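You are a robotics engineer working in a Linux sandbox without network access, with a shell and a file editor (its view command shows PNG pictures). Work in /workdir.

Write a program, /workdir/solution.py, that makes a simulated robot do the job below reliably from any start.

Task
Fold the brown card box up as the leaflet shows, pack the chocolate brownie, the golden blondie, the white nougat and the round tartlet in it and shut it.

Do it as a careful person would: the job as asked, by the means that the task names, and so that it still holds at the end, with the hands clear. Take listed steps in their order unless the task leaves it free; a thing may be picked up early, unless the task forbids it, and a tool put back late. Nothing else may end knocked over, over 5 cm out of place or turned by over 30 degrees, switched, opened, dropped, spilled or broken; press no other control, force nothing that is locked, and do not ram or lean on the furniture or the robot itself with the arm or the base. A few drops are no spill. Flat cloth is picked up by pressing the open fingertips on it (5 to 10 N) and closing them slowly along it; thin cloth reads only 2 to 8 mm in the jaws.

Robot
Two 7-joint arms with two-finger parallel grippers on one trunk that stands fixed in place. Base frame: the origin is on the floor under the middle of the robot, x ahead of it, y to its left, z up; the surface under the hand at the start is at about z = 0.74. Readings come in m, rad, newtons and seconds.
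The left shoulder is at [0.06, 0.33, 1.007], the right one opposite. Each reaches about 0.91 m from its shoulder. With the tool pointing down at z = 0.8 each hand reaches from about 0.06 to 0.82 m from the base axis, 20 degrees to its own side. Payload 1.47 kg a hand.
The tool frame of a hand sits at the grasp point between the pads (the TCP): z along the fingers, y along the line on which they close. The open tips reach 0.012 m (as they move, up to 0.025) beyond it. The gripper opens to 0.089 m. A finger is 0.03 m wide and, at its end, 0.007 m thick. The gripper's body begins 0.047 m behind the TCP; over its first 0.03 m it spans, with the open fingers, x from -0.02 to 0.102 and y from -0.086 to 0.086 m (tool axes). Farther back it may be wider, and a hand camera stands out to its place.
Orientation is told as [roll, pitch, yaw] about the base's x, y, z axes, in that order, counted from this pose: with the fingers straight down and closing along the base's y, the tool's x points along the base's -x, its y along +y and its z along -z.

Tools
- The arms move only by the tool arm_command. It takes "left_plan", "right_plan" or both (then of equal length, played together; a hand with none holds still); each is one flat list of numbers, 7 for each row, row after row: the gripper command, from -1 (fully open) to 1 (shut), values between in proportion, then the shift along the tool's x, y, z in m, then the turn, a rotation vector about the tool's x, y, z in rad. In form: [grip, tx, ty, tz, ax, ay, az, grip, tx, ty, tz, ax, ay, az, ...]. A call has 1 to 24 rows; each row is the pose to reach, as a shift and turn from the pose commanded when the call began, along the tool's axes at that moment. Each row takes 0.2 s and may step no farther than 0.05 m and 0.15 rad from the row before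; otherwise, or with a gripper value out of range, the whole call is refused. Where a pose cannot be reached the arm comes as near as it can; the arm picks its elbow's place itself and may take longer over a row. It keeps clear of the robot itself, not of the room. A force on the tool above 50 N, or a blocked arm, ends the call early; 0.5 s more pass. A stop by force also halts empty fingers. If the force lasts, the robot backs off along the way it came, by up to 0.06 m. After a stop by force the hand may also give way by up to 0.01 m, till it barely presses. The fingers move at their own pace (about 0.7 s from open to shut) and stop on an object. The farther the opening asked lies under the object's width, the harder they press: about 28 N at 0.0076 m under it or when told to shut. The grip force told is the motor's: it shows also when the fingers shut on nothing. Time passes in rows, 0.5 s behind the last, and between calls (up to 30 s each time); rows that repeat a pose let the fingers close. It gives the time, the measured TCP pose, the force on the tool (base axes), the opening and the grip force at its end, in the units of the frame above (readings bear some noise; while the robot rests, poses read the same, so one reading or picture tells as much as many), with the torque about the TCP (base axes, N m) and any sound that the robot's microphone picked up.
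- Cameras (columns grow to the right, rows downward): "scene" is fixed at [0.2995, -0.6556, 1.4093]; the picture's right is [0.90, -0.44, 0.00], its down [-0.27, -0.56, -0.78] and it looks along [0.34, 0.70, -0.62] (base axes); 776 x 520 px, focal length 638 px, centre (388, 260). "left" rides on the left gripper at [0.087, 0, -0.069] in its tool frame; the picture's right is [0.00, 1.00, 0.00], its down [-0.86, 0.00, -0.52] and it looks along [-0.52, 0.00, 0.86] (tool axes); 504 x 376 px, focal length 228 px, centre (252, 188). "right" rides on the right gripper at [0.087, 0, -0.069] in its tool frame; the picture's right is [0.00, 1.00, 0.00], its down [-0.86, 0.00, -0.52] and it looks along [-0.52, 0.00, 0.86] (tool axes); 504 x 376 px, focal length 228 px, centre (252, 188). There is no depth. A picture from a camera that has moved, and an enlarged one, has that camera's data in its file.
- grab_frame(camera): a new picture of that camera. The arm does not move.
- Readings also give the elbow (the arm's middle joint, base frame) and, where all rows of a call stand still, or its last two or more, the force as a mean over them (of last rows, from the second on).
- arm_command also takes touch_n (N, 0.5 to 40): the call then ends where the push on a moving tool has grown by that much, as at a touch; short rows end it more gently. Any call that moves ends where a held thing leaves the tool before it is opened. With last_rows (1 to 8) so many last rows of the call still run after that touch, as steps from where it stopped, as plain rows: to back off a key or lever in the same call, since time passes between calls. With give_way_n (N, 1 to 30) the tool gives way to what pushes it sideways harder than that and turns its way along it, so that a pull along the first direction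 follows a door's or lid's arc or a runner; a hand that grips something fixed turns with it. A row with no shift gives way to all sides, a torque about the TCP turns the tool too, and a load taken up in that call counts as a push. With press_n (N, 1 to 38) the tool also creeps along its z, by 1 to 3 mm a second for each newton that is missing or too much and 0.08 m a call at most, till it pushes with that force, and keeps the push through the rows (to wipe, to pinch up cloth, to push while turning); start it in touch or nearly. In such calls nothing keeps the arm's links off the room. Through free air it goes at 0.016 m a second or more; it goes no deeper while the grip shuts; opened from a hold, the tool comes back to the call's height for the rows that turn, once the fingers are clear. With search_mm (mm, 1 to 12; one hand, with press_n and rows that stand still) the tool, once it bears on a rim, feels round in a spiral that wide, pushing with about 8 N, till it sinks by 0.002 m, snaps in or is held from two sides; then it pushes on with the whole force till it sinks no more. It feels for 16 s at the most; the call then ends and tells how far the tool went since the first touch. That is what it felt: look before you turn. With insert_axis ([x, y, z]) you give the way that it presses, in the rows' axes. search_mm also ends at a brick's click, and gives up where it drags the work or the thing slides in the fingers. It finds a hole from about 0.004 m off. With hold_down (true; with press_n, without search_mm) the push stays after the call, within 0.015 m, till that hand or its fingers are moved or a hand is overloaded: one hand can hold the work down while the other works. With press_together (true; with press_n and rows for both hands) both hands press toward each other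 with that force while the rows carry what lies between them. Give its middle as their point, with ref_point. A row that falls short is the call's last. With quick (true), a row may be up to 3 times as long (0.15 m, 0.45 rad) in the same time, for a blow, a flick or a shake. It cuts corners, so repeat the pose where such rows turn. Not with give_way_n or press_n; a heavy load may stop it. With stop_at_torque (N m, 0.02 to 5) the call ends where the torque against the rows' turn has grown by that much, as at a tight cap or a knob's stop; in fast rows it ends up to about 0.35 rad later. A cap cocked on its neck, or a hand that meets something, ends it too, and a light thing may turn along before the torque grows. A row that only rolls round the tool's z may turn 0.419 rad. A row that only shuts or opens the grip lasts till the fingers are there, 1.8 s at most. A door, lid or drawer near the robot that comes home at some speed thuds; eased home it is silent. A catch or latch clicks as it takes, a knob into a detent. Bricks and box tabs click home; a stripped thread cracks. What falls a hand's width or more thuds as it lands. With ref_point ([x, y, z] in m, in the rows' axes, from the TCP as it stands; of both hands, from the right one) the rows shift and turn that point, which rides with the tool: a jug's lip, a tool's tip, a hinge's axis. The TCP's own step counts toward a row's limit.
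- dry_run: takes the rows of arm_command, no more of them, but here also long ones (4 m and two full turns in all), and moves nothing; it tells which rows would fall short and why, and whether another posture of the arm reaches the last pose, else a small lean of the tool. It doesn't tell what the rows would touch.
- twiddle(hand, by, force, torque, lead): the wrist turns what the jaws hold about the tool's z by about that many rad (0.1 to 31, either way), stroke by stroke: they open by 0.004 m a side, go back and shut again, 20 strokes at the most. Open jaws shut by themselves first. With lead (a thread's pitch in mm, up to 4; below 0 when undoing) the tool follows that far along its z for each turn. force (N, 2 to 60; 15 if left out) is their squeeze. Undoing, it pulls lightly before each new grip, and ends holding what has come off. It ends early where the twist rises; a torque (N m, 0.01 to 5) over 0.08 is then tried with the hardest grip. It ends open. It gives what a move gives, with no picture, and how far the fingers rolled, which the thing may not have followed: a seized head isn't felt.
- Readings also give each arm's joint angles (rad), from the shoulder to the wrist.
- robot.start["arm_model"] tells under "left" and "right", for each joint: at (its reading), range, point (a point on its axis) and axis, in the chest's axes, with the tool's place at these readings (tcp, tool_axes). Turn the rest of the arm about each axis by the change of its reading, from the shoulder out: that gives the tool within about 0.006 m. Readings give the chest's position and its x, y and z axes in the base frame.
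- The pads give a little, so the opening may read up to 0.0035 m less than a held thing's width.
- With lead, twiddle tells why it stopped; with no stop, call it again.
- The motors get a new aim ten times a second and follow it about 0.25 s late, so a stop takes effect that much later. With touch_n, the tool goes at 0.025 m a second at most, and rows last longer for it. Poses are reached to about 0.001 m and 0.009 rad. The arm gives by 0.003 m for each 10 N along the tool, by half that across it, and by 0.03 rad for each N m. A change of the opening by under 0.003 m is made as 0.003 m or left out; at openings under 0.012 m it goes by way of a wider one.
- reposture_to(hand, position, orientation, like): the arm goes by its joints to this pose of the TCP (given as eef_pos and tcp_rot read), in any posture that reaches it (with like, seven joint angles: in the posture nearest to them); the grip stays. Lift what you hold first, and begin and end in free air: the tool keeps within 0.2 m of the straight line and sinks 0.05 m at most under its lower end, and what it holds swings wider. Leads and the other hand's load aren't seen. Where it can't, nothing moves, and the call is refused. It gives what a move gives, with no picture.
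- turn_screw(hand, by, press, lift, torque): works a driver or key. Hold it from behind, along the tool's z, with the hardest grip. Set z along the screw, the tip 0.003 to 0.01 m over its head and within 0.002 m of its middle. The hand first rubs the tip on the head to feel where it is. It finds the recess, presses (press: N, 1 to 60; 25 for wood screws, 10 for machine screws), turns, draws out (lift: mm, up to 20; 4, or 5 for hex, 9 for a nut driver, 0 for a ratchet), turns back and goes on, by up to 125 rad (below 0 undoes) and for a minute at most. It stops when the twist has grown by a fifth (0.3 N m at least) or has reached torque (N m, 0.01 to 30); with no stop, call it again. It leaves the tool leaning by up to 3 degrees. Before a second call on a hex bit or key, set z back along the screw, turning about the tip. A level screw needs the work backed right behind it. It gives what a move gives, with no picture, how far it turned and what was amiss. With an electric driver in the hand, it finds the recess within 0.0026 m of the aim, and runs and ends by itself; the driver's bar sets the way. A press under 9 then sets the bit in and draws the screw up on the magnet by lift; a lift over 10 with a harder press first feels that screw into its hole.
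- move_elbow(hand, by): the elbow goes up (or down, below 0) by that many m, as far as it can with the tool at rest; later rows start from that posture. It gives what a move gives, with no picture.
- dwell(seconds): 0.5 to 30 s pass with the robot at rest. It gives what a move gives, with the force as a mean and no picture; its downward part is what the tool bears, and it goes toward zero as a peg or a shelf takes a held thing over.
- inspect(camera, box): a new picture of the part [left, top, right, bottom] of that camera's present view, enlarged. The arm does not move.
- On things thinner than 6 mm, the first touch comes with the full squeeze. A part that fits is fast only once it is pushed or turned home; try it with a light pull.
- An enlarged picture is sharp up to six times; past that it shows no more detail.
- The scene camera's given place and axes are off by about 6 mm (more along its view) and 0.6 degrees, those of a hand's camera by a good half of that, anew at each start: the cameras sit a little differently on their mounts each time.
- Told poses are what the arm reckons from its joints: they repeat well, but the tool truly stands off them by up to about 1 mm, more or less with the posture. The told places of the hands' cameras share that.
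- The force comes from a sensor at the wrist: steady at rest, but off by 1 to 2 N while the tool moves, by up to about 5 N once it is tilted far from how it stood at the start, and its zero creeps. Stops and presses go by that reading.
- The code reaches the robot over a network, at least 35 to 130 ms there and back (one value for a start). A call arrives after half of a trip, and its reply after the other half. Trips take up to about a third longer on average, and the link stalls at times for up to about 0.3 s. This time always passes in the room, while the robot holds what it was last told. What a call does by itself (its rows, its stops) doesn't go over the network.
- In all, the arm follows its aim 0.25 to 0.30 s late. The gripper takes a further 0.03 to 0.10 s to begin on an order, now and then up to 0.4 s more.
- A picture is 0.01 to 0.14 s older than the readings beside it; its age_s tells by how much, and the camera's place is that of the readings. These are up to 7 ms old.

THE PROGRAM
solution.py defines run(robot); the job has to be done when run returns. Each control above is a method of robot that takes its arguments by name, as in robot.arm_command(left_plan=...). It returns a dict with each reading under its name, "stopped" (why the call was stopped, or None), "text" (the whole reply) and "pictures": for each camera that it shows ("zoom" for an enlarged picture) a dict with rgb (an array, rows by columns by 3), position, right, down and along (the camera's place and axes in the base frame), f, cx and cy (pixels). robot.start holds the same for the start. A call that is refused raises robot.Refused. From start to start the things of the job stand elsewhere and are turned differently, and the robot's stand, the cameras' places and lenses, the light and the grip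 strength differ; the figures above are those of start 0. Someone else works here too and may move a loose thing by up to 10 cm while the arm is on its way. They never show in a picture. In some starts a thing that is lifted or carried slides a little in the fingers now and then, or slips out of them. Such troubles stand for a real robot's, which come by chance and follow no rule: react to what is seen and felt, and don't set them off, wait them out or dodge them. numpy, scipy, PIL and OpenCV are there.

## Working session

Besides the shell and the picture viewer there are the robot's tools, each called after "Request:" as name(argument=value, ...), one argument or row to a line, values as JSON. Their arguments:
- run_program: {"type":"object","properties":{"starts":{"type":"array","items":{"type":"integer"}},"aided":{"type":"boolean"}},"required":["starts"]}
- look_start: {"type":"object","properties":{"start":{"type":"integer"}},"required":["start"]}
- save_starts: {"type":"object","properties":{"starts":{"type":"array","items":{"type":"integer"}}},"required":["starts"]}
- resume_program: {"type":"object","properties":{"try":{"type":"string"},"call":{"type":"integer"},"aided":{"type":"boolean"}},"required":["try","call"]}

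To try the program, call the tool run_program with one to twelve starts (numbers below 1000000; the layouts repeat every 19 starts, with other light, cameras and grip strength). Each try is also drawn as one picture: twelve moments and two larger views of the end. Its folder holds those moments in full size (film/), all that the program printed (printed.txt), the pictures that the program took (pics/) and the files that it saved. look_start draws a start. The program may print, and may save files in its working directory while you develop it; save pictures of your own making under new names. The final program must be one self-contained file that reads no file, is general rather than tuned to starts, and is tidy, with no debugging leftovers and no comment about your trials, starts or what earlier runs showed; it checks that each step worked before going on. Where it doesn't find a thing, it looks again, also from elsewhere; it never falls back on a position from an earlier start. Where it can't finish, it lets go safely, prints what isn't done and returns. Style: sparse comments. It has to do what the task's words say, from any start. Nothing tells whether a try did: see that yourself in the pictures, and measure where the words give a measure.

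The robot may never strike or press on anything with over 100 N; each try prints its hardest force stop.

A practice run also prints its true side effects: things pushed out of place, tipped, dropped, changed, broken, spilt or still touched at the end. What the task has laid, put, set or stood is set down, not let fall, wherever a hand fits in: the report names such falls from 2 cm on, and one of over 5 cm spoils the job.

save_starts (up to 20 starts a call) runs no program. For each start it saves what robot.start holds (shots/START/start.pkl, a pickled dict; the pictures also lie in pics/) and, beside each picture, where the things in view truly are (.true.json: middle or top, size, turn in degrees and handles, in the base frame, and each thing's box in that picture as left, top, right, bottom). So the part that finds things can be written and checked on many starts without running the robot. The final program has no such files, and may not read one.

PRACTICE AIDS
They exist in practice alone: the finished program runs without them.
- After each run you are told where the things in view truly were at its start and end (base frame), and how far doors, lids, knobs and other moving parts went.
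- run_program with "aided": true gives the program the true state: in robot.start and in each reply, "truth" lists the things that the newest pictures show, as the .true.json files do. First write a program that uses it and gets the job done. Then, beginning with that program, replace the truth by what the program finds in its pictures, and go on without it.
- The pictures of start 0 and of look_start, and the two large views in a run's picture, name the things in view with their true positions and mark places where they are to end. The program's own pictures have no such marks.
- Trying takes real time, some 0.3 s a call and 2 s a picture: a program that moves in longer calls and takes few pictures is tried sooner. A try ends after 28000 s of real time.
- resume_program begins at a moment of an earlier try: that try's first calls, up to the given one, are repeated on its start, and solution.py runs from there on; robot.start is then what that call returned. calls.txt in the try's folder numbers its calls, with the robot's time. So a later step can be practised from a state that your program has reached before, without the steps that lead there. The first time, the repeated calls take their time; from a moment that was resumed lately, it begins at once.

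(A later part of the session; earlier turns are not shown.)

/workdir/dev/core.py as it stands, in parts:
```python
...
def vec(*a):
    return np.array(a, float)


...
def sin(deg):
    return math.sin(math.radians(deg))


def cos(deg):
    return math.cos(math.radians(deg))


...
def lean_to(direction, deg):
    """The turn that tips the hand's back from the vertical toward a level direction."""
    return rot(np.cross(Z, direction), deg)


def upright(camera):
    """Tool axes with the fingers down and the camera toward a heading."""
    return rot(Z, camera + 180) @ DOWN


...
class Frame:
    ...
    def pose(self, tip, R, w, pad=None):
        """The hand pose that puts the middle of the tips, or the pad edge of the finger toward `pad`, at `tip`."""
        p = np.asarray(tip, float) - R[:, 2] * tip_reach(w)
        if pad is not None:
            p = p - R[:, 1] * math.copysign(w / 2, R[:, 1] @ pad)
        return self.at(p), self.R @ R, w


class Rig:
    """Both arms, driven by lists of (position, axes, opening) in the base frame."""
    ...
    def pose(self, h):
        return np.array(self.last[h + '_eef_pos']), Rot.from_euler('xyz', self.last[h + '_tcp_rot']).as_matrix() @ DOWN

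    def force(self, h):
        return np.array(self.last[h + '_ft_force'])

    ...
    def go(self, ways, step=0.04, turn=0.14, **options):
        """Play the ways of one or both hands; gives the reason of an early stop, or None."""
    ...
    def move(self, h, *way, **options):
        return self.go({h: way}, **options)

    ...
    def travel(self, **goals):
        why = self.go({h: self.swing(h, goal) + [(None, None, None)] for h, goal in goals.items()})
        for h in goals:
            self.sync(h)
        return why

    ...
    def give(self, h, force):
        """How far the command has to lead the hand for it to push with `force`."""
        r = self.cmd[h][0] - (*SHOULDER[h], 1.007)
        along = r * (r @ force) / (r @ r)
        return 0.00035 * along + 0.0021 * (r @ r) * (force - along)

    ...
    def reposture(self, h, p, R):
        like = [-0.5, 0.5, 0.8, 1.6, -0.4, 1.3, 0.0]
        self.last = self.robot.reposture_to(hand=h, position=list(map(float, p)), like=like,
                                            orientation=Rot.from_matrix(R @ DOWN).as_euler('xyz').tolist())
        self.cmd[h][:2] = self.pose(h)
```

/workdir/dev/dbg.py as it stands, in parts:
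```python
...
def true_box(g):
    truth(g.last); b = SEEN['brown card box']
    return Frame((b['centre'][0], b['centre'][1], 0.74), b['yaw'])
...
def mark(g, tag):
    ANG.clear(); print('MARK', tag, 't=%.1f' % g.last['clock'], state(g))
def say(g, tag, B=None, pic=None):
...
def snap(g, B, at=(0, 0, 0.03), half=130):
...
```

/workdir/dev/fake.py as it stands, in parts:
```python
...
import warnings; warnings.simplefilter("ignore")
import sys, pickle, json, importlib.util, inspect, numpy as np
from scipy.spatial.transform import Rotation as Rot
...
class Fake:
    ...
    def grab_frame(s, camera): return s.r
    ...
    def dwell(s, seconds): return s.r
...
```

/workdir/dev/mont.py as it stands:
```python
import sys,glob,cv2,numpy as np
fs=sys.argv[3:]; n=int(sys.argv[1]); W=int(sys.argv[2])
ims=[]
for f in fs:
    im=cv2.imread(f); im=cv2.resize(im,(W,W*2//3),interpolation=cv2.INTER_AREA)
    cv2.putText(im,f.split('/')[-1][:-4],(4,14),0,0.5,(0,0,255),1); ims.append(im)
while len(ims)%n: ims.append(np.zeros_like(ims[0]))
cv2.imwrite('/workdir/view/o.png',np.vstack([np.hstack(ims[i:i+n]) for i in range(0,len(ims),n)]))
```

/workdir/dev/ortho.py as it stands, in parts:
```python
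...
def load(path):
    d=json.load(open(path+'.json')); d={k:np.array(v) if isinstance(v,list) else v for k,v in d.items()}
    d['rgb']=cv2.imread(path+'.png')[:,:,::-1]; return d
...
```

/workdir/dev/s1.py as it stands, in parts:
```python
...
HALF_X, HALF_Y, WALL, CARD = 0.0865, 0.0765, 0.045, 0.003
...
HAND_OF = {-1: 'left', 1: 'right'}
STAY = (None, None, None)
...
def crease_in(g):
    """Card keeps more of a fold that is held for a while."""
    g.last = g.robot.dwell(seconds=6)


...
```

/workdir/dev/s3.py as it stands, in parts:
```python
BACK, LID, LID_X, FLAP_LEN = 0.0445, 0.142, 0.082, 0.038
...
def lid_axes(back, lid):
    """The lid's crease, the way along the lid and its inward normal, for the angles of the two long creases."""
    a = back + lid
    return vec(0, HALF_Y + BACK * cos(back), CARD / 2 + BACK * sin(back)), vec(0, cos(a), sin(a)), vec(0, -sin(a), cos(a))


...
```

View /workdir/view/o.png

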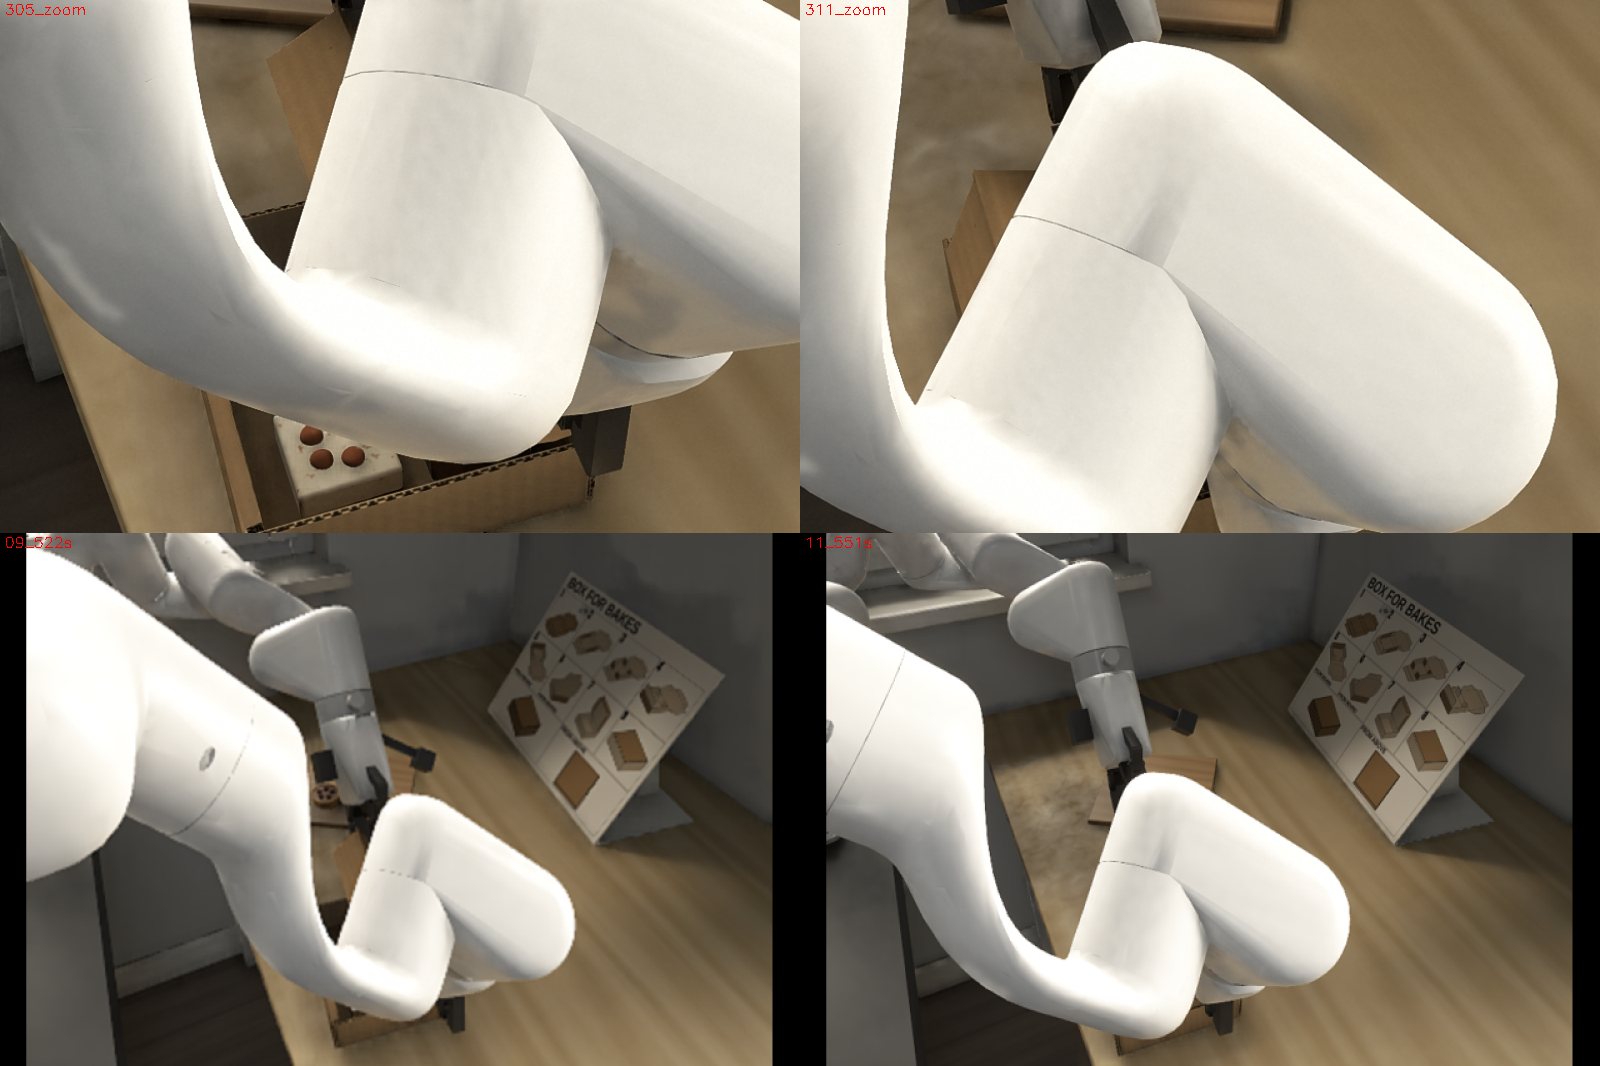

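```bash
cd /workdir
cat > dev/s4.py <<'E'


def astride(B, side, back, lid, w, rise=0.0):
    """A hand over the lid's side edge: its inner fingertip on the lid, the outer one beside the wing."""
    o, along, inward = lid_axes(back, lid)
    touch = o + along * LID - Z * 0.015 if back + lid < 90 else o + along * (LID - 0.02)
    R = lean_to(side * X, 38) @ upright(90 - 10 * side)
    return B.pose(touch - inward * CARD / 2 + vec(side * 0.047, 0.015, rise), R, w, -side * X)


def before_front(B, y, z):
    R = lean_to(-Y, 48) @ upright(90)
    return B.pose(vec(0.02, y, z) - R[:, 0] * 0.015, R, 0.078)


def raise_lid(g, B):
    g.travel(left=before_front(B, -0.11, 0.12), right=astride(B, 1, 30, 0, 0.08, 0.13))
    g.go({'left': [before_front(B, -0.095, 0.04), before_front(B, -0.079, 0.04)], 'right': [astride(B, 1, 30, 0, 0.08)]}, step=0.02)
    g.move('right', *[astride(B, 1, 30 + 60 * t, 8 * t, 0.08) for t in np.linspace(0, 1, 10)]); say(g, 'up', B)
    g.move('right', *[astride(B, 1, 90, a, 0.08) for a in range(12, 45, 4)]); say(g, 'leaning', B)
    crease_in(g)
    g.move('right', *[astride(B, 1, 90, a, 0.08) for a in (40, 36)]); say(g, 'eased', B)


def wings_in(g, B):
    p, R, w = astride(B, -1, 90, 36, 0.08)
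    g.move('left', before_front(B, -0.11, 0.06), B.pose((-0.1, -0.12, 0.13), lean_to(-X - Y, 45) @ upright(90), 0.08),
           (p + B.R @ (-0.03, 0.02, 0.04), R, w))
    g.move('left', (p, R, w), step=0.015); say(g, 'astride', B)
    def both(*steps):
        ways = {}
        for side, h in HAND_OF.items():
            poses = [astride(B, side, 90, lid, w) for lid, w, _ in steps]
            ways[h] = [(p + g.give(h, B.R @ X * -side * s[2]), R, w) for (p, R, w), s in zip(poses, steps)]
        return g.go(ways)
    both(*[(36, w, f) for w, f in ((0.072, 0), (0.064, 1), (0.058, 2), (0.053, 4), (0.048, 6), (0.048, 6), (0.048, 6))],
         *[(a, 0.048, 6) for a in np.linspace(37, 70, 16)]); say(g, 'squeezed', B)
    crease_in(g)
    both((70, 0.052, 3), (70, 0.058, 0), (70, 0.064, 0)); say(g, 'released', B)
    g.go({h: [(g.cmd[h][0] + B.R @ (side * 0.03, 0, 0.1), None, None)] for side, h in HAND_OF.items()}, step=0.02); say(g, 'off', B)


def behind_back(B, gap, z):
    R = lean_to(X, 5) @ upright(90)
    return B.pose((0, HALF_Y + CARD / 2 + 0.015 + gap, z), R, 0.07)


def over_tuck(B, lid, ahead=0.0, rise=0.0):
    """The left hand over the lid's front edge: one fingertip on the lid, the other before the tuck."""
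    o, along, inward = lid_axes(90, lid)
    R = lean_to(-Y, 40) @ upright(0)
    return B.pose(o + along * LID + vec(0, -CARD / 2 - ahead, rise - 0.021), R, 0.021 / (sin(40) + cos(40) * cos(lid)), -Y)


def tuck_in(g, B):
    g.travel(right=behind_back(B, 0.02, 0.15), left=over_tuck(B, 70, 0.06, 0.08))
    g.go({'right': [behind_back(B, 0.02, 0.015), behind_back(B, 0.001, 0.015)], 'left': [over_tuck(B, 70, 0.06, 0.004)]}, step=0.02); say(g, 'stop', B)
    g.move('left', over_tuck(B, 70, 0.02, 0.004), over_tuck(B, 70, -0.002), STAY, step=0.008); say(g, 'tuck', B)
    for a in (73, 76, 79):
        g.move('left', over_tuck(B, a, -0.002), step=0.004); say(g, a, B)
    snap(g, B, (0, 0, 0.05), 150)
    g.move('left', over_tuck(B, 79, 0.012, 0.002), over_tuck(B, 79, 0.015, 0.05), step=0.008); say(g, 'off', B)
    R = lean_to(-Y, 20) @ upright(90)
    on_top = lambda z: B.pose(vec(0, -0.06, z) - R[:, 0] * 0.015, R, 0.05)
    g.travel(left=on_top(0.11))
    for z in (0.07, 0.06, 0.052, 0.048, 0.045, 0.042, 0.039):
        g.move('left', on_top(z), step=0.006); say(g, z, B)
        if g.force('left')[2] > 9: break
    crease_in(g)
    g.go({'left': [on_top(0.06), on_top(0.2)], 'right': [behind_back(B, 0.02, 0.015), behind_back(B, 0.02, 0.2)]}, step=0.02); mark(g, 'shut')
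    g.travel(left=(vec(0.4, 0.25, 1.0), upright(0), 0), right=(vec(0.42, -0.1, 1.05), upright(0), 0))
    g.last = g.robot.dwell(seconds=20)
    snap(g, B, (0, 0, 0.03), 130); say(g, 'end', B, 'scene')
E
cat > dev/r9.py <<'E'


def run(robot):
    g = Rig(robot)
    g.last = {**g.last, 'truth': robot.grab_frame(camera='scene')['truth']}
    B = true_box(g)
    if g.last['clock'] < 1:
        for h, y in (('left', 0.25), ('right', -0.3)):
            g.reposture(h, (0.45, y, 0.98), upright(0))
        raise_lid(g, B)
        wings_in(g, B)
    tuck_in(g, B)
E
dev/mk.sh dev/core.py dev/dbg.py dev/s1.py dev/s2.py dev/s3.py dev/s4.py dev/s5.py dev/r9.py; python3 dev/fake.py 0 0.5 -0.187 -95 2>&1 | grep -v MARK | tail -30;  python3 dev/fake.py 0 0.55 -0.2 -100 2>&1 | grep -v MARK | tail -30
```

```text
   !! wings_in:572<run:671 REACH left 60mm LIM ['l7']
   !! wings_in:574<run:671 REACH left 51mm LIM ['l7']
   !! both:580<wings_in:581<run:671 REACH left 60mm LIM ['l7']
   !! wings_in:585<run:671 LIM ['l7']
   !! tuck_in:601<run:672 LIM ['l7']
   !! tuck_in:610<run:672 REACH left 218mm ARM -10 LIM ['l7']
   !! tuck_in:612<run:672 REACH left 216mm ARM -13 LIM ['l7']
   !! tuck_in:612<run:672 REACH left 204mm ARM -11 LIM ['l7']
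   !! tuck_in:612<run:672 REACH left 202mm ARM -10 LIM ['l7']
   !! tuck_in:612<run:672 REACH left 201mm ARM -8 LIM ['l7']
   !! tuck_in:612<run:672 REACH left 200mm ARM -7 LIM ['l7']
   !! tuck_in:612<run:672 REACH left 200mm ARM -7 LIM ['l7']
   !! tuck_in:612<run:672 REACH left 200mm ARM -6 LIM ['l7']
   !! tuck_in:615<run:672 REACH left 229mm ARM -10 LIM ['l7', 'l6']
   !! tuck_in:616<run:672 REACH left 176mm GAP 3 ARM -12 LIM ['l6', 'l7']
time 61 calls 29
   !! wings_in:572<run:671 REACH left 101mm LIM ['l7']
   !! wings_in:574<run:671 REACH left 99mm LIM ['l7']
   !! both:580<wings_in:581<run:671 REACH left 102mm LIM ['l7']
   !! both:580<wings_in:584<run:671 REACH left 92mm LIM ['l7']
   !! wings_in:585<run:671 REACH left 97mm LIM ['l7']
   !! tuck_in:601<run:672 REACH left 71mm LIM ['l7']
   !! tuck_in:610<run:672 REACH left 183mm ARM 9 LIM ['l7']
   !! tuck_in:612<run:672 REACH left 204mm ARM 9 LIM ['l7']
   !! tuck_in:612<run:672 REACH left 195mm LIM ['l7']
   !! tuck_in:612<run:672 REACH left 193mm ARM 8 LIM ['l7']
   !! tuck_in:612<run:672 REACH left 154mm ARM 10 LIM ['l7']
   !! tuck_in:612<run:672 REACH left 159mm ARM 10 LIM ['l7']
   !! tuck_in:612<run:672 REACH left 192mm LIM ['l7']
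   !! tuck_in:612<run:672 REACH left 186mm LIM ['l7']
   !! tuck_in:615<run:672 REACH left 158mm LIM ['l7', 'l6']
   !! tuck_in:616<run:672 REACH left 136mm LIM ['l6', 'l7']
time 61 calls 29
```

```bash
cd /workdir; sed -i "s/        if msg:/        if os.environ.get('Q'): print(s.calls, *[np.round(s.arm[h].q, 1) for h in plans])\n        if msg:/; s/^import sys, pickle/import os, sys, pickle/" dev/fake.py; Q=1 python3 dev/fake.py 0 0.5 -0.187 -95 2>&1 | grep -v MARK | head -24
```

```text
1 [-0.8 -0.4  0.9  2.2  0.3  1.2 -0.1]
2 [-0.8 -0.4  0.8  2.3  0.3  1.2 -0.2]
3 [-0.8 -1.2  1.9  2.   0.6  0.5  0.9] [-0.6  0.9  0.7  1.1  0.1  1.3  0.2]
4 [-1.  -1.3  2.   1.9  0.6  0.3  1. ] [-0.5  1.1  0.6  1.2  0.1  1.   0. ]
5 [-0.9  0.3  0.9  2.1  0.5  0.9 -0.2]
6 [-1.   0.2  0.9  2.3  0.7  0.9 -0.4]
7 [-1.   0.2  0.8  2.3  0.7  0.9 -0.4]
8 [-2.4 -1.2  2.1  0.8 -1.6 -1.5  3.1]
   !! wings_in:572<run:671 REACH left 60mm LIM ['l7']
9 [-2.3 -1.2  2.2  1.  -1.6 -1.4  3.1]
   !! wings_in:574<run:671 REACH left 51mm LIM ['l7']
10 [-2.1 -1.1  2.2  1.4 -1.6 -1.3  3. ] [-0.9  0.1  0.8  2.4  0.8  0.8 -0.5]
   !! both:580<wings_in:581<run:671 REACH left 60mm LIM ['l7']
11 [-2.1 -1.1  2.2  1.4 -1.5 -1.3  2.9] [-0.9  0.2  0.7  2.4  0.8  0.8 -0.5]
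12 [-2.1 -0.9  2.1  1.4 -1.7 -1.4  3. ] [-0.9 -0.1  0.7  2.3  0.8  1.2 -0.4]
   !! wings_in:585<run:671 LIM ['l7']
13 [-1.3 -1.4  1.4  1.3 -2.1 -1.1  2.1] [-0.4  0.5  0.7  1.7 -0.2  1.   0.5]
   !! tuck_in:601<run:672 LIM ['l7']
14 [-1.2 -1.4  1.5  1.4 -2.  -1.   2.1] [-0.3  0.6  0.6  1.9 -0.4  0.7  0.6]
15 [-1.4 -1.5  1.5  1.1 -2.  -1.   2.1]
16 [-1.4 -1.5  1.5  1.1 -2.  -1.   2.1]
17 [-1.4 -1.5  1.6  1.2 -2.  -1.   2.1]
18 [-1.4 -1.5  1.6  1.2 -2.  -1.   2.1]
19 [-1.4 -1.4  1.5  1.2 -2.  -1.1  2.1]
```

```bash
cd /workdir; sed -i 's/R = lean_to(-Y, 48) @ upright(90)/R = lean_to(-Y, 40) @ upright(90)/; s/B.pose((-0.1, -0.12, 0.13), lean_to(-X - Y, 45) @ upright(90), 0.08)/B.pose((-0.15, -0.14, 0.1), lean_to(-X - Y, 25) @ upright(90), 0.08)/' dev/s4.py; dev/mk.sh dev/core.py dev/dbg.py dev/s1.py dev/s2.py dev/s3.py dev/s4.py dev/s5.py dev/r9.py; Q=1 python3 dev/fake.py 0 0.5 -0.187 -95 2>&1 | grep -v MARK | head -44;  python3 dev/fake.py 0 0.55 -0.2 -100 2>&1 | grep -v MARK | tail -30
```

```text
1 [-0.8 -0.4  0.9  2.2  0.3  1.2 -0.1]
2 [-0.8 -0.4  0.8  2.3  0.3  1.2 -0.2]
3 [-0.9 -1.1  1.9  1.9  0.7  0.6  0.8] [-0.6  0.9  0.7  1.1  0.1  1.3  0.2]
4 [-1.  -1.2  2.   1.9  0.8  0.4  0.7] [-0.5  1.1  0.6  1.2  0.1  1.   0. ]
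5 [-0.9  0.3  0.9  2.1  0.5  0.9 -0.2]
6 [-1.   0.2  0.9  2.3  0.7  0.9 -0.4]
7 [-1.   0.2  0.8  2.3  0.7  0.9 -0.4]
8 [-1.7 -0.8  1.9  1.7  1.5  1.4 -0.1]
9 [-1.6 -1.   1.8  1.8  1.7  1.4 -0.2]
10 [-1.5 -1.   1.9  1.9  1.8  1.3 -0.2] [-0.9  0.1  0.8  2.4  0.8  0.8 -0.5]
11 [-1.5 -1.   1.9  1.9  1.8  1.3 -0.2] [-0.9  0.2  0.7  2.4  0.8  0.8 -0.5]
12 [-1.4 -0.8  1.7  2.   1.6  1.4 -0.2] [-0.9 -0.1  0.7  2.3  0.8  1.2 -0.4]
13 [-0.8 -1.1  1.7  2.   0.8  0.7 -0.9] [-0.4  0.5  0.7  1.7 -0.2  1.   0.5]
14 [-0.8 -1.1  1.9  2.   0.8  0.5 -0.9] [-0.3  0.6  0.6  1.9 -0.4  0.7  0.6]
15 [-1.  -1.1  1.9  1.9  0.8  0.5 -1. ]
16 [-1.  -1.2  1.9  1.9  0.8  0.5 -1. ]
17 [-1.  -1.2  1.9  1.9  0.8  0.5 -1. ]
18 [-1.  -1.2  2.   1.9  0.9  0.5 -1. ]
19 [-0.9 -1.1  1.8  1.9  0.8  0.5 -1. ]
20 [-1.1 -1.1  1.8  1.7  1.   1.   0.4]
21 [-1.1 -1.2  1.8  1.7  1.1  0.9  0.4]
22 [-1.1 -1.2  1.9  1.7  1.1  0.9  0.4]
23 [-1.1 -1.2  1.9  1.7  1.1  0.9  0.4]
24 [-1.1 -1.2  1.9  1.7  1.1  0.9  0.4]
25 [-1.1 -1.2  1.9  1.7  1.1  0.9  0.4]
26 [-1.2 -1.2  1.9  1.7  1.1  0.9  0.4]
27 [-1.2 -1.2  1.9  1.7  1.1  0.9  0.4]
28 [-1.1 -1.   1.6  1.6  0.9  1.2  0.4] [-0.4  0.4  0.7  1.7 -0.2  1.1  0.4]
29 [-0.8 -0.7  0.8  2.3  0.5  1.3 -0.2] [-0.4 -0.3  0.8  2.   0.2  1.3  0.4]
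   !! tuck_in:616<run:672 GAP 3
time 61 calls 29
time 61 calls 29
```

```bash
cd /workdir; python3 - <<'E'
s=open('dev/s4.py').read()
s=s.replace("return B.pose(o + along * LID + vec(0, -CARD / 2 - ahead, rise - 0.021), R, 0.021 / (sin(40) + cos(40) * cos(lid)), -Y)",
"edge = o + along * LID\n    return B.pose(edge + vec(0, 0.0185 - ahead, rise + CARD / 2 + 0.0185 * along[2] / along[1]), R, 0.026, Y)")
s=s.replace("for a in (73, 76, 79):","for a in (73, 76, 78):").replace("over_tuck(B, 79,","over_tuck(B, 78,")
s=s.replace("g.travel(left=(vec(0.4, 0.25, 1.0), upright(0), 0), right=(vec(0.42, -0.1, 1.05), upright(0), 0))","g.travel(left=(vec(0.4, 0.25, 1.0), upright(0), 0))\n    g.travel(right=(vec(0.42, -0.1, 1.05), upright(0), 0))")
open('dev/s4.py','w').write(s)
E
dev/mk.sh dev/core.py dev/dbg.py dev/s1.py dev/s2.py dev/s3.py dev/s4.py dev/s5.py dev/r9.py
```

```text
(no output)
```

Request:
resume_program(
  try="045_start0",
  call=267,
  aided=true,
)

```text
start 0: the program ran to its end; ended at 610 s after 22 calls; force stops 0; side effects: none; picture: runs/046_start0/film.png
truly, at the start (base frame, m): brown card box middle [0.552, -0.172, 0.741], turned -98.0 degrees; chocolate brownie middle [0.665, 0.176, 0.76], turned 151.0 degrees; brown card box inside top [0.553, -0.172, 0.743], turned -98.0 degrees; golden blondie middle [0.589, 0.224, 0.76], turned 141.0 degrees; white nougat middle [0.617, 0.1, 0.76], turned 144.0 degrees; round tartlet middle [0.541, 0.148, 0.76], turned 147.0 degrees; square board middle [0.603, 0.162, 0.745], turned 147.0 degrees; brown card box inner wall middle [0.403, -0.151, 0.741], turned to 0.0 degrees (shut 90.0, open 0.0); brown card box wall top middle [0.428, -0.154, 0.741], turned to -0.0 degrees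 (shut 90.0, open 0.0); brown card box left front ear middle [0.466, -0.05, 0.741], turned to -0.0 degrees (shut 90.0, open 0.0); brown card box front wall middle [0.453, -0.158, 0.741], turned to -0.0 degrees (shut 90.0, open 0.0); brown card box right front ear middle [0.436, -0.266, 0.741], turned to -0.0 degrees (shut 90.0, open 0.0); brown card box left side middle [0.567, -0.063, 0.741], turned to 0.0 degrees (shut 90.0, open 0.0); brown card box right side middle [0.537, -0.28, 0.741], turned to 0.0 degrees (shut 90.0, open 0.0); brown card box left back ear middle [0.664, -0.077, 0.741], turned to 0.0 degrees (shut 90.0, open 0.0); brown card box back wall middle [0.65, -0.185, 0.741], turned to -0.0 degrees (shut 90.0, open 0.0)
truly, at the end (base frame, m): brown card box middle [0.465, -0.187, 0.741], turned -96.0 degrees; brown card box inside top [0.467, -0.188, 0.743], turned -96.0 degrees; round tartlet middle [0.541, 0.149, 0.76], turned 147.0 degrees; brown card box wall top middle [0.392, -0.18, 0.787], turned to 75.5 degrees (shut 90.0, open 0.0); brown card box lid middle [0.47, -0.188, 0.788], turned to 88.7 degrees (shut 90.0, open 0.0); brown card box left lid wing middle [0.475, -0.105, 0.771], turned to 87.3 degrees (shut 90.0, open 0.0); brown card box lid flap middle [0.399, -0.18, 0.772], turned to 91.3 degrees (shut 90.0, open 0.0); brown card box left side middle [0.474, -0.101, 0.764], turned to 88.8 degrees (shut 90.0, open 0.0); brown card box inner wall middle [0.395, -0.18, 0.766], turned to 103.3 degrees (shut 90.0, open 0.0); brown card box front wall middle [0.388, -0.179, 0.764], turned to 89.6 degrees (shut 90.0, open 0.0); brown card box left back ear middle [0.542, -0.133, 0.764], turned to 95.2 degrees (shut 90.0, open 0.0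); brown card box right front ear middle [0.386, -0.238, 0.765], turned to 89.6 degrees (shut 90.0, open 0.0); brown card box back wall middle [0.541, -0.195, 0.764], turned to 89.9 degrees (shut 90.0, open 0.0); brown card box right lid wing middle [0.458, -0.27, 0.771], turned to 87.3 degrees (shut 90.0, open 0.0); square board middle [0.603, 0.162, 0.745], turned 147.0 degrees; brown card box right side middle [0.456, -0.274, 0.764], turned to 88.8 degrees (shut 90.0, open 0.0)
truly, parts that move: brown card box inner wall turns from 90 (shut) to 0 (open) degrees: 0 at the start, 0 to 103.3 on the way, 103.3 at the end; brown card box wall top turns from 90 (shut) to 0 (open) degrees: -0 at the start, -0 to 75.6 on the way, 75.5 at the end; brown card box left front ear turns from 90 (shut) to 0 (open) degrees: -0 at the start, -0 to -0 on the way, -0 at the end; brown card box front wall turns from 90 (shut) to 0 (open) degrees: -0 at the start, -0 to 89.6 on the way, 89.6 at the end; brown card box right front ear turns from 90 (shut) to 0 (open) degrees: -0 at the start, -0 to 89.6 on the way, 89.6 at the end; brown card box left side turns from 90 (shut) to 0 (open) degrees: 0 at the start, 0 to 88.8 on the way, 88.8 at the end; brown card box right side turns from 90 (shut) to 0 (open) degrees: 0 at the start, 0 to 88.8 on the way, 88.8 at the end; brown card box left back ear turns from 90 (shut) to 0 (open) degrees: 0 at the start, 0 to 95.7 on the way, 95.2 at the end
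stop: bw=91 fw=90 iw=103 lbe=96 llw=87 lid=69 lf=79 rbe=94 rlw=87 rs=89 wt=76 box[0.464, -0.186, 0.741] -96.0 0 
   MOVED in go 3 ['left'] [0.467, -0.187, 0.741] -96.0
tuck: lid=72 lf=105 box[0.467, -0.187, 0.741] -96.0 0 |l F[ 1 -3  2] e[ 0 -1  0] w26 |r F[ 1  3 -1] e[1 2 1] w70 
73:  box[0.466, -0.187, 0.741] -96.0 0 |l F[ 1 -2  2] e[0 0 0] w26 |r F[1 2 0] e[1 2 1] w70 
76: lid=75 lf=102 |l F[ 0 -2  3] e[ 0 -1  0] w26 |r F[1 2 0] e[0 1 1] w70 
78: lid=77 |l F[ 1 -3  2] e[0 0 0] w26 |r F[1 2 1] e[0 1 1] w70 
   MOVED in go 7 ['left'] [0.462, -0.186, 0.741] -96.0
off: lf=97 rfe=90 box[0.462, -0.186, 0.741] -96.0 0 
0.07: lid=81 |l F[ 1 -1  2] e[ 1 -1  1] w51 
0.06: lid=86 lf=93 box[0.463, -0.186, 0.741] -96.0 0 |l F[ 0 -1  2] e[ 1 -1  0] w50 
0.052: lid=88 lf=92 box[0.464, -0.186, 0.741] -96.0 0 |l F[-1 -3  4] e[ 1 -1  1] w51 
0.048:  box[0.465, -0.188, 0.741] -96.0 0 |l F[ 0 -1 10] e[2 0 4] w51 
MARK shut t=582.9 bw=90 fw=90 iw=103 lbe=95 llw=87 lid=89 lf=91 rbe=94 rfe=90 rlw=87 wt=76 box[0.465, -0.187, 0.741] -96.0 0
end: ls=89
```

```bash
cd /workdir; python3 dev/mont.py 2 800 $(ls runs/046_start0/pics/*zoom.png)
```

```text
(no output)
```

View /workdir/view/o.png

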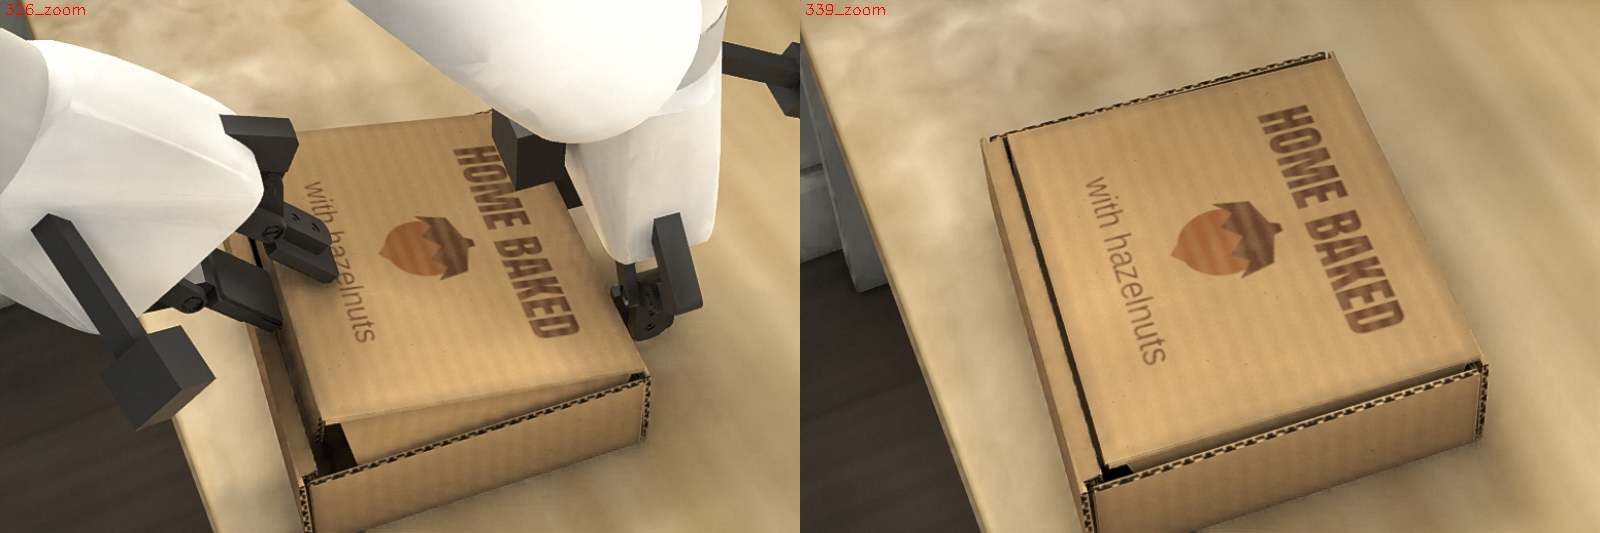

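```bash
cd /workdir
cut -c1-200 runs/035_start0/printed.txt | head -40; python3 dev/mont.py 4 480 shots/{1,4,6,7,8,9,10,16,17,18,3,11}/pics/000_scene.png
```

```text
drag 1 ((0, 0), (0.1, 0.2))
press: fw=90 iw=100 lbe=96 lfe=90 ls=89 rbe=94 rfe=90 rs=89 wt=79 box[0.549, -0.171, 0.741] -97.0 0 |l F[-1  0  9] e[ 1 -2  7] w0 |r F[-2 -1  9] e[2 0 8] w0 
   MOVED in go 6 ['left', 'right'] [0.585, -0.113, 0.741] -112.0
dragged:  box[0.585, -0.113, 0.741] -112.0 0 |l F[-3  1  9] e[ 0 -2  7] w0 |r F[ 2 -3  5] e[ 0 -1  2] w0 
   wanted [ 0.5891 -0.1017  0.74  ] -190.0
drag 1 ((0, 0), (0.1, 0.2))
press:  box[0.586, -0.113, 0.741] -112.0 0 |l F[0 0 8] e[ 1 -2  6] w0 |r F[ 0 -1  6] e[2 0 7] w0 
   MOVED in go 13 ['left', 'right'] [0.594, -0.101, 0.741] -118.0
dragged:  box[0.594, -0.101, 0.741] -118.0 0 |l F[-2  4 11] e[ 1 -1  6] w0 |r F[ 0 -1  2] e[0 0 0] w0 
   wanted [ 0.5891 -0.1017  0.74  ] -190.0
drag 1 ((0, 0), (0.1, 0.2))
press:  |l F[-1  1  8] e[2 0 8] w0 |r F[ 0 -1  8] e[3 0 7] w0 
   MOVED in go 21 ['left', 'right'] [0.596, -0.098, 0.741] -121.0
dragged:  box[0.596, -0.098, 0.741] -121.0 0 |l F[-1  4 11] e[2 1 9] w0 |r F[ 1 -1  2] e[0 1 1] w0 
   wanted [ 0.5891 -0.1017  0.74  ] -190.0
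drag 1 ((0, 0), (0.1, 0.2))
press:  |l F[-1  1  9] e[1 0 7] w0 |r F[ 0 -1  7] e[2 0 6] w0 
   MOVED in go 29 ['left', 'right'] [0.597, -0.097, 0.741] -124.0
dragged:  box[0.597, -0.097, 0.741] -124.0 0 |l F[-2  4 12] e[3 1 7] w0 |r F[ 0 -1  2] e[0 0 0] w0 
   wanted [ 0.5891 -0.1017  0.74  ] -190.0
drag 1 ((0, 0), (0.06, 0.245))
press:  box[0.596, -0.096, 0.741] -124.0 0 |l F[-1  0  9] e[ 1 -1  7] w0 |r F[0 0 7] e[2 0 9] w0 
   MOVED in go 36 ['left', 'right'] [0.594, -0.098, 0.741] -133.0
dragged:  box[0.594, -0.098, 0.741] -133.0 0 |l F[-3  4 11] e[2 1 7] w0 |r F[1 0 2] e[-1  0  3] w0 
   wanted [ 0.5891 -0.1017  0.74  ] -190.0
drag 1 ((0, 0), (0.06, 0.245))
press:  |l F[ 0 -1  8] e[ 0 -2  7] w0 |r F[-1  0  8] e[3 1 7] w0 
   MOVED in go 43 ['left', 'right'] [0.593, -0.099, 0.741] -142.0
dragged:  box[0.593, -0.099, 0.741] -142.0 0 |l F[-1  4 10] e[1 0 7] w0 |r F[2 0 3] e[1 0 2] w0 
   wanted [ 0.5891 -0.1017  0.74  ] -190.0
None
drag 0.7 ((0, 0), (0, 0.285))
press:  |l F[-1  0  8] e[ 2 -1  8] w0 |r F[-1 -1  6] e[2 0 7] w0 
   MOVED in go 50 ['left', 'right'] [0.686, -0.109, 0.741] -165.0
dragged:  box[0.686, -0.109, 0.741] -165.0 0 |l F[-3  3 12] e[ 2  1 11] w0 
   wanted [ 0.6941 -0.1118  0.74  ] -235.1
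drag 0.5 ((0, 0), (0, 0.285))
press:  box[0.687, -0.109, 0.741] -165.0 0 |l F[-1  0  8] e[ 1 -1  6] w0 |r F[-1  0  7] e[ 2 -1  7] w0 
   MOVED in go 57 ['left', 'right'] [0.715, -0.107, 0.741] -180.0
dragged:  box[0.715, -0.107, 0.741] -180.0 0 |l F[-3  3 10] e[1 0 7] w0 |r F[ 1 -2  3] e[-1 -1  1] w0 
```

View /workdir/view/o.png

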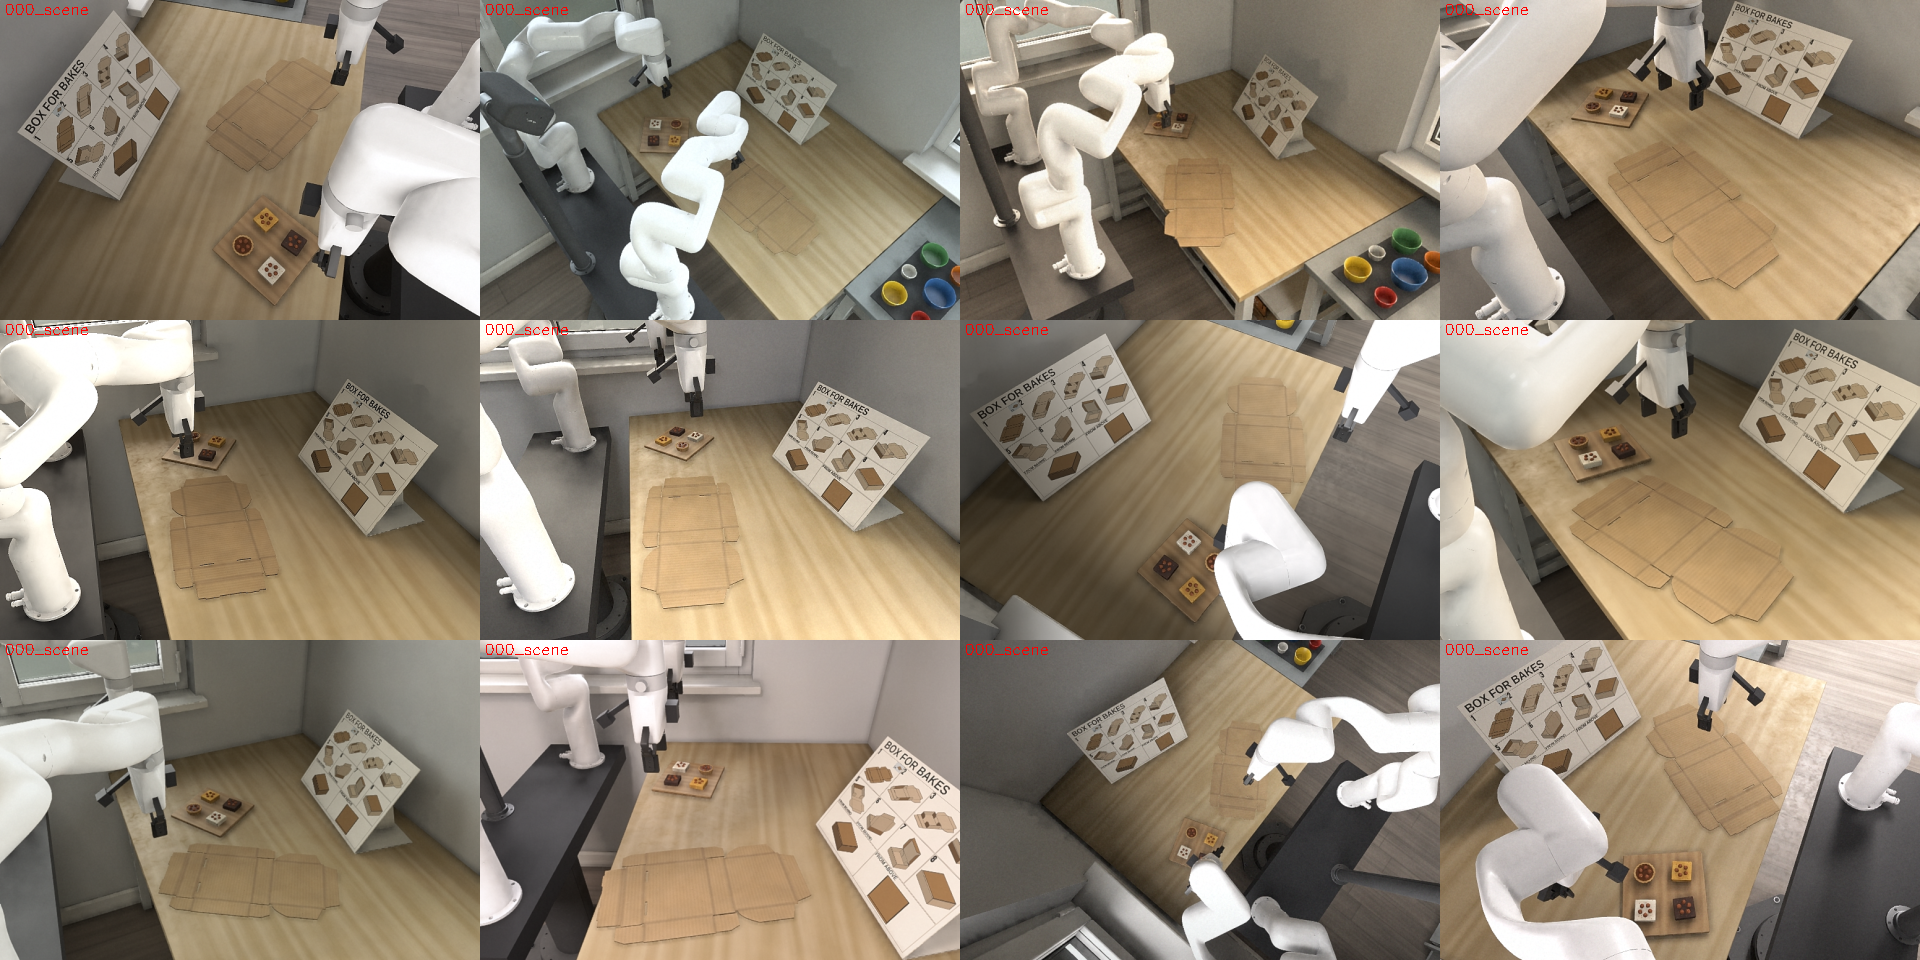

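```bash
cd /workdir; python3 - <<'E'
import json,pickle,numpy as np
for s in range(19):
    d=json.load(open(f'shots/{s}/pics/000_scene.true.json'))['things']
    r=pickle.load(open(f'shots/{s}/start.pkl','rb'))
    b=[t for t in d if t['name']=='brown card box']
    P=r['pictures']
    print(s,b[0]['foot_top_z'] if b else None,b[0]['size'] if b else None,[ (round(P[c]['f'],1),P[c]['rgb'].shape[:2],P[c]['cx'],P[c]['cy']) for c in ('scene','left','right')],np.round(r['left_eef_pos'],2),np.round(r['right_eef_pos'],2), np.round(r['chest position'],3))
print(r.keys(), P['left'].keys())
E
python3 dev/mont.py 4 504 shots/{1,4,6,7,8,9,10,16,17,18,3,11}/pics/000_right.png
```

```text
0 [0.74, 0.743] [0.173, 0.153, 0.003] [(637.5, (520, 776), 388.0, 260.0), (228.1, (376, 504), 252.0, 188.0), (228.1, (376, 504), 252.0, 188.0)] [0.48 0.24 1.01] [ 0.38 -0.09  1.07] [-0.    -0.     1.007]
1 [0.74, 0.743] [0.173, 0.153, 0.003] [(551.1, (520, 776), 388.0, 260.0), (228.1, (376, 504), 252.0, 188.0), (228.1, (376, 504), 252.0, 188.0)] [0.4  0.22 1.07] [ 0.42 -0.2   1.02] [ 0.    -0.     1.007]
2 [0.74, 0.743] [0.173, 0.153, 0.003] [(621.3, (520, 776), 388.0, 260.0), (228.1, (376, 504), 252.0, 188.0), (228.1, (376, 504), 252.0, 188.0)] [0.4  0.23 1.05] [ 0.38 -0.09  1.07] [ 0.    -0.     1.007]
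3 [0.74, 0.743] [0.173, 0.153, 0.003] [(400.6, (520, 776), 388.0, 260.0), (228.1, (376, 504), 252.0, 188.0), (228.1, (376, 504), 252.0, 188.0)] [0.4  0.34 1.05] [ 0.46 -0.01  1.08] [ 0.    -0.     1.007]
4 [0.74, 0.743] [0.173, 0.153, 0.003] [(714.3, (520, 776), 388.0, 260.0), (228.1, (376, 504), 252.0, 188.0), (228.1, (376, 504), 252.0, 188.0)] [0.44 0.27 1.07] [ 0.45 -0.12  1.03] [-0.    -0.     1.007]
5 [0.74, 0.743] [0.173, 0.153, 0.003] [(532.5, (520, 776), 388.0, 260.0), (228.1, (376, 504), 252.0, 188.0), (228.1, (376, 504), 252.0, 188.0)] [0.46 0.3  1.  ] [ 0.38 -0.1   1.06] [-0.     0.     1.007]
6 [0.74, 0.743] [0.173, 0.153, 0.003] [(714.3, (520, 776), 388.0, 260.0), (228.1, (376, 504), 252.0, 188.0), (228.1, (376, 504), 252.0, 188.0)] [0.49 0.21 0.98] [ 0.44 -0.15  1.07] [0.    0.    1.007]
7 [0.74, 0.743] [0.173, 0.153, 0.003] [(570.2, (520, 776), 388.0, 260.0), (228.1, (376, 504), 252.0, 188.0), (228.1, (376, 504), 252.0, 188.0)] [0.49 0.22 1.  ] [ 0.47 -0.3   1.03] [ 0.    -0.     1.007]
8 [0.74, 0.743] [0.173, 0.153, 0.003] [(714.3, (520, 776), 388.0, 260.0), (228.1, (376, 504), 252.0, 188.0), (228.1, (376, 504), 252.0, 188.0)] [0.45 0.2  1.06] [ 0.42 -0.2   1.03] [ 0.    -0.     1.007]
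9 [0.74, 0.743] [0.173, 0.153, 0.003] [(505.3, (520, 776), 388.0, 260.0), (228.1, (376, 504), 252.0, 188.0), (228.1, (376, 504), 252.0, 188.0)] [0.4  0.34 1.04] [ 0.46 -0.07  1.04] [-0.     0.     1.007]
10 [0.74, 0.743] [0.173, 0.153, 0.003] [(605.8, (520, 776), 388.0, 260.0), (228.1, (376, 504), 252.0, 188.0), (228.1, (376, 504), 252.0, 188.0)] [0.49 0.2  0.98] [ 0.43 -0.18  1.07] [0.    0.    1.007]
11 [0.74, 0.743] [0.173, 0.153, 0.003] [(602.2, (520, 776), 388.0, 260.0), (228.1, (376, 504), 252.0, 188.0), (228.1, (376, 504), 252.0, 188.0)] [0.56 0.24 0.98] [ 0.48 -0.21  0.99] [-0.     0.     1.007]
12 [0.74, 0.743] [0.173, 0.153, 0.003] [(655.6, (520, 776), 388.0, 260.0), (228.1, (376, 504), 252.0, 188.0), (228.1, (376, 504), 252.0, 188.0)] [0.43 0.16 1.07] [ 0.43 -0.17  1.01] [0.    0.    1.007]
13 [0.74, 0.743] [0.173, 0.153, 0.003] [(670.5, (520, 776), 388.0, 260.0), (228.1, (376, 504), 252.0, 188.0), (228.1, (376, 504), 252.0, 188.0)] [0.42 0.2  1.04] [ 0.58 -0.22  0.98] [-0.    -0.     1.007]
14 [0.74, 0.743] [0.173, 0.153, 0.003] [(714.3, (520, 776), 388.0, 260.0), (228.1, (376, 504), 252.0, 188.0), (228.1, (376, 504), 252.0, 188.0)] [0.44 0.14 0.99] [ 0.49 -0.29  0.99] [-0.    -0.     1.007]
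15 [0.74, 0.743] [0.173, 0.153, 0.003] [(714.3, (520, 776), 388.0, 260.0), (228.1, (376, 504), 252.0, 188.0), (228.1, (376, 504), 252.0, 188.0)] [0.42 0.2  1.07] [ 0.43 -0.17  1.06] [-0.    -0.     1.007]
16 [0.74, 0.743] [0.173, 0.153, 0.003] [(714.3, (520, 776), 388.0, 260.0), (228.1, (376, 504), 252.0, 188.0), (228.1, (376, 504), 252.0, 188.0)] [0.49 0.22 0.98] [ 0.47 -0.21  0.99] [ 0.    -0.     1.007]
17 [0.74, 0.743] [0.173, 0.153, 0.003] [(714.3, (520, 776), 388.0, 260.0), (228.1, (376, 504), 252.0, 188.0), (228.1, (376, 504), 252.0, 188.0)] [0.46 0.28 1.02] [ 0.42 -0.19  1.02] [ 0.    -0.     1.007]
18 [0.74, 0.743] [0.173, 0.153, 0.003] [(587.8, (520, 776), 388.0, 260.0), (228.1, (376, 504), 252.0, 188.0), (228.1, (376, 504), 252.0, 188.0)] [0.43 0.16 1.05] [ 0.43 -0.17  1.03] [-0.    -0.     1.007]
dict_keys(['stopped', 'text', 'clock', 'left_eef_pos', 'left_tcp_rot', 'left_ft_force', 'left_moment', 'left_grip_width', 'left_grip_force', 'left_joint angles', 'left_elbow', 'right_eef_pos', 'right_tcp_rot', 'right_ft_force', 'right_moment', 'right_grip_width', 'right_grip_force', 'right_joint angles', 'right_elbow', 'chest position', 'chest axes', 'pictures', 'arm_model']) dict_keys(['position', 'right', 'down', 'along', 'f', 'cx', 'cy', 'age_s', 'rgb'])
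```

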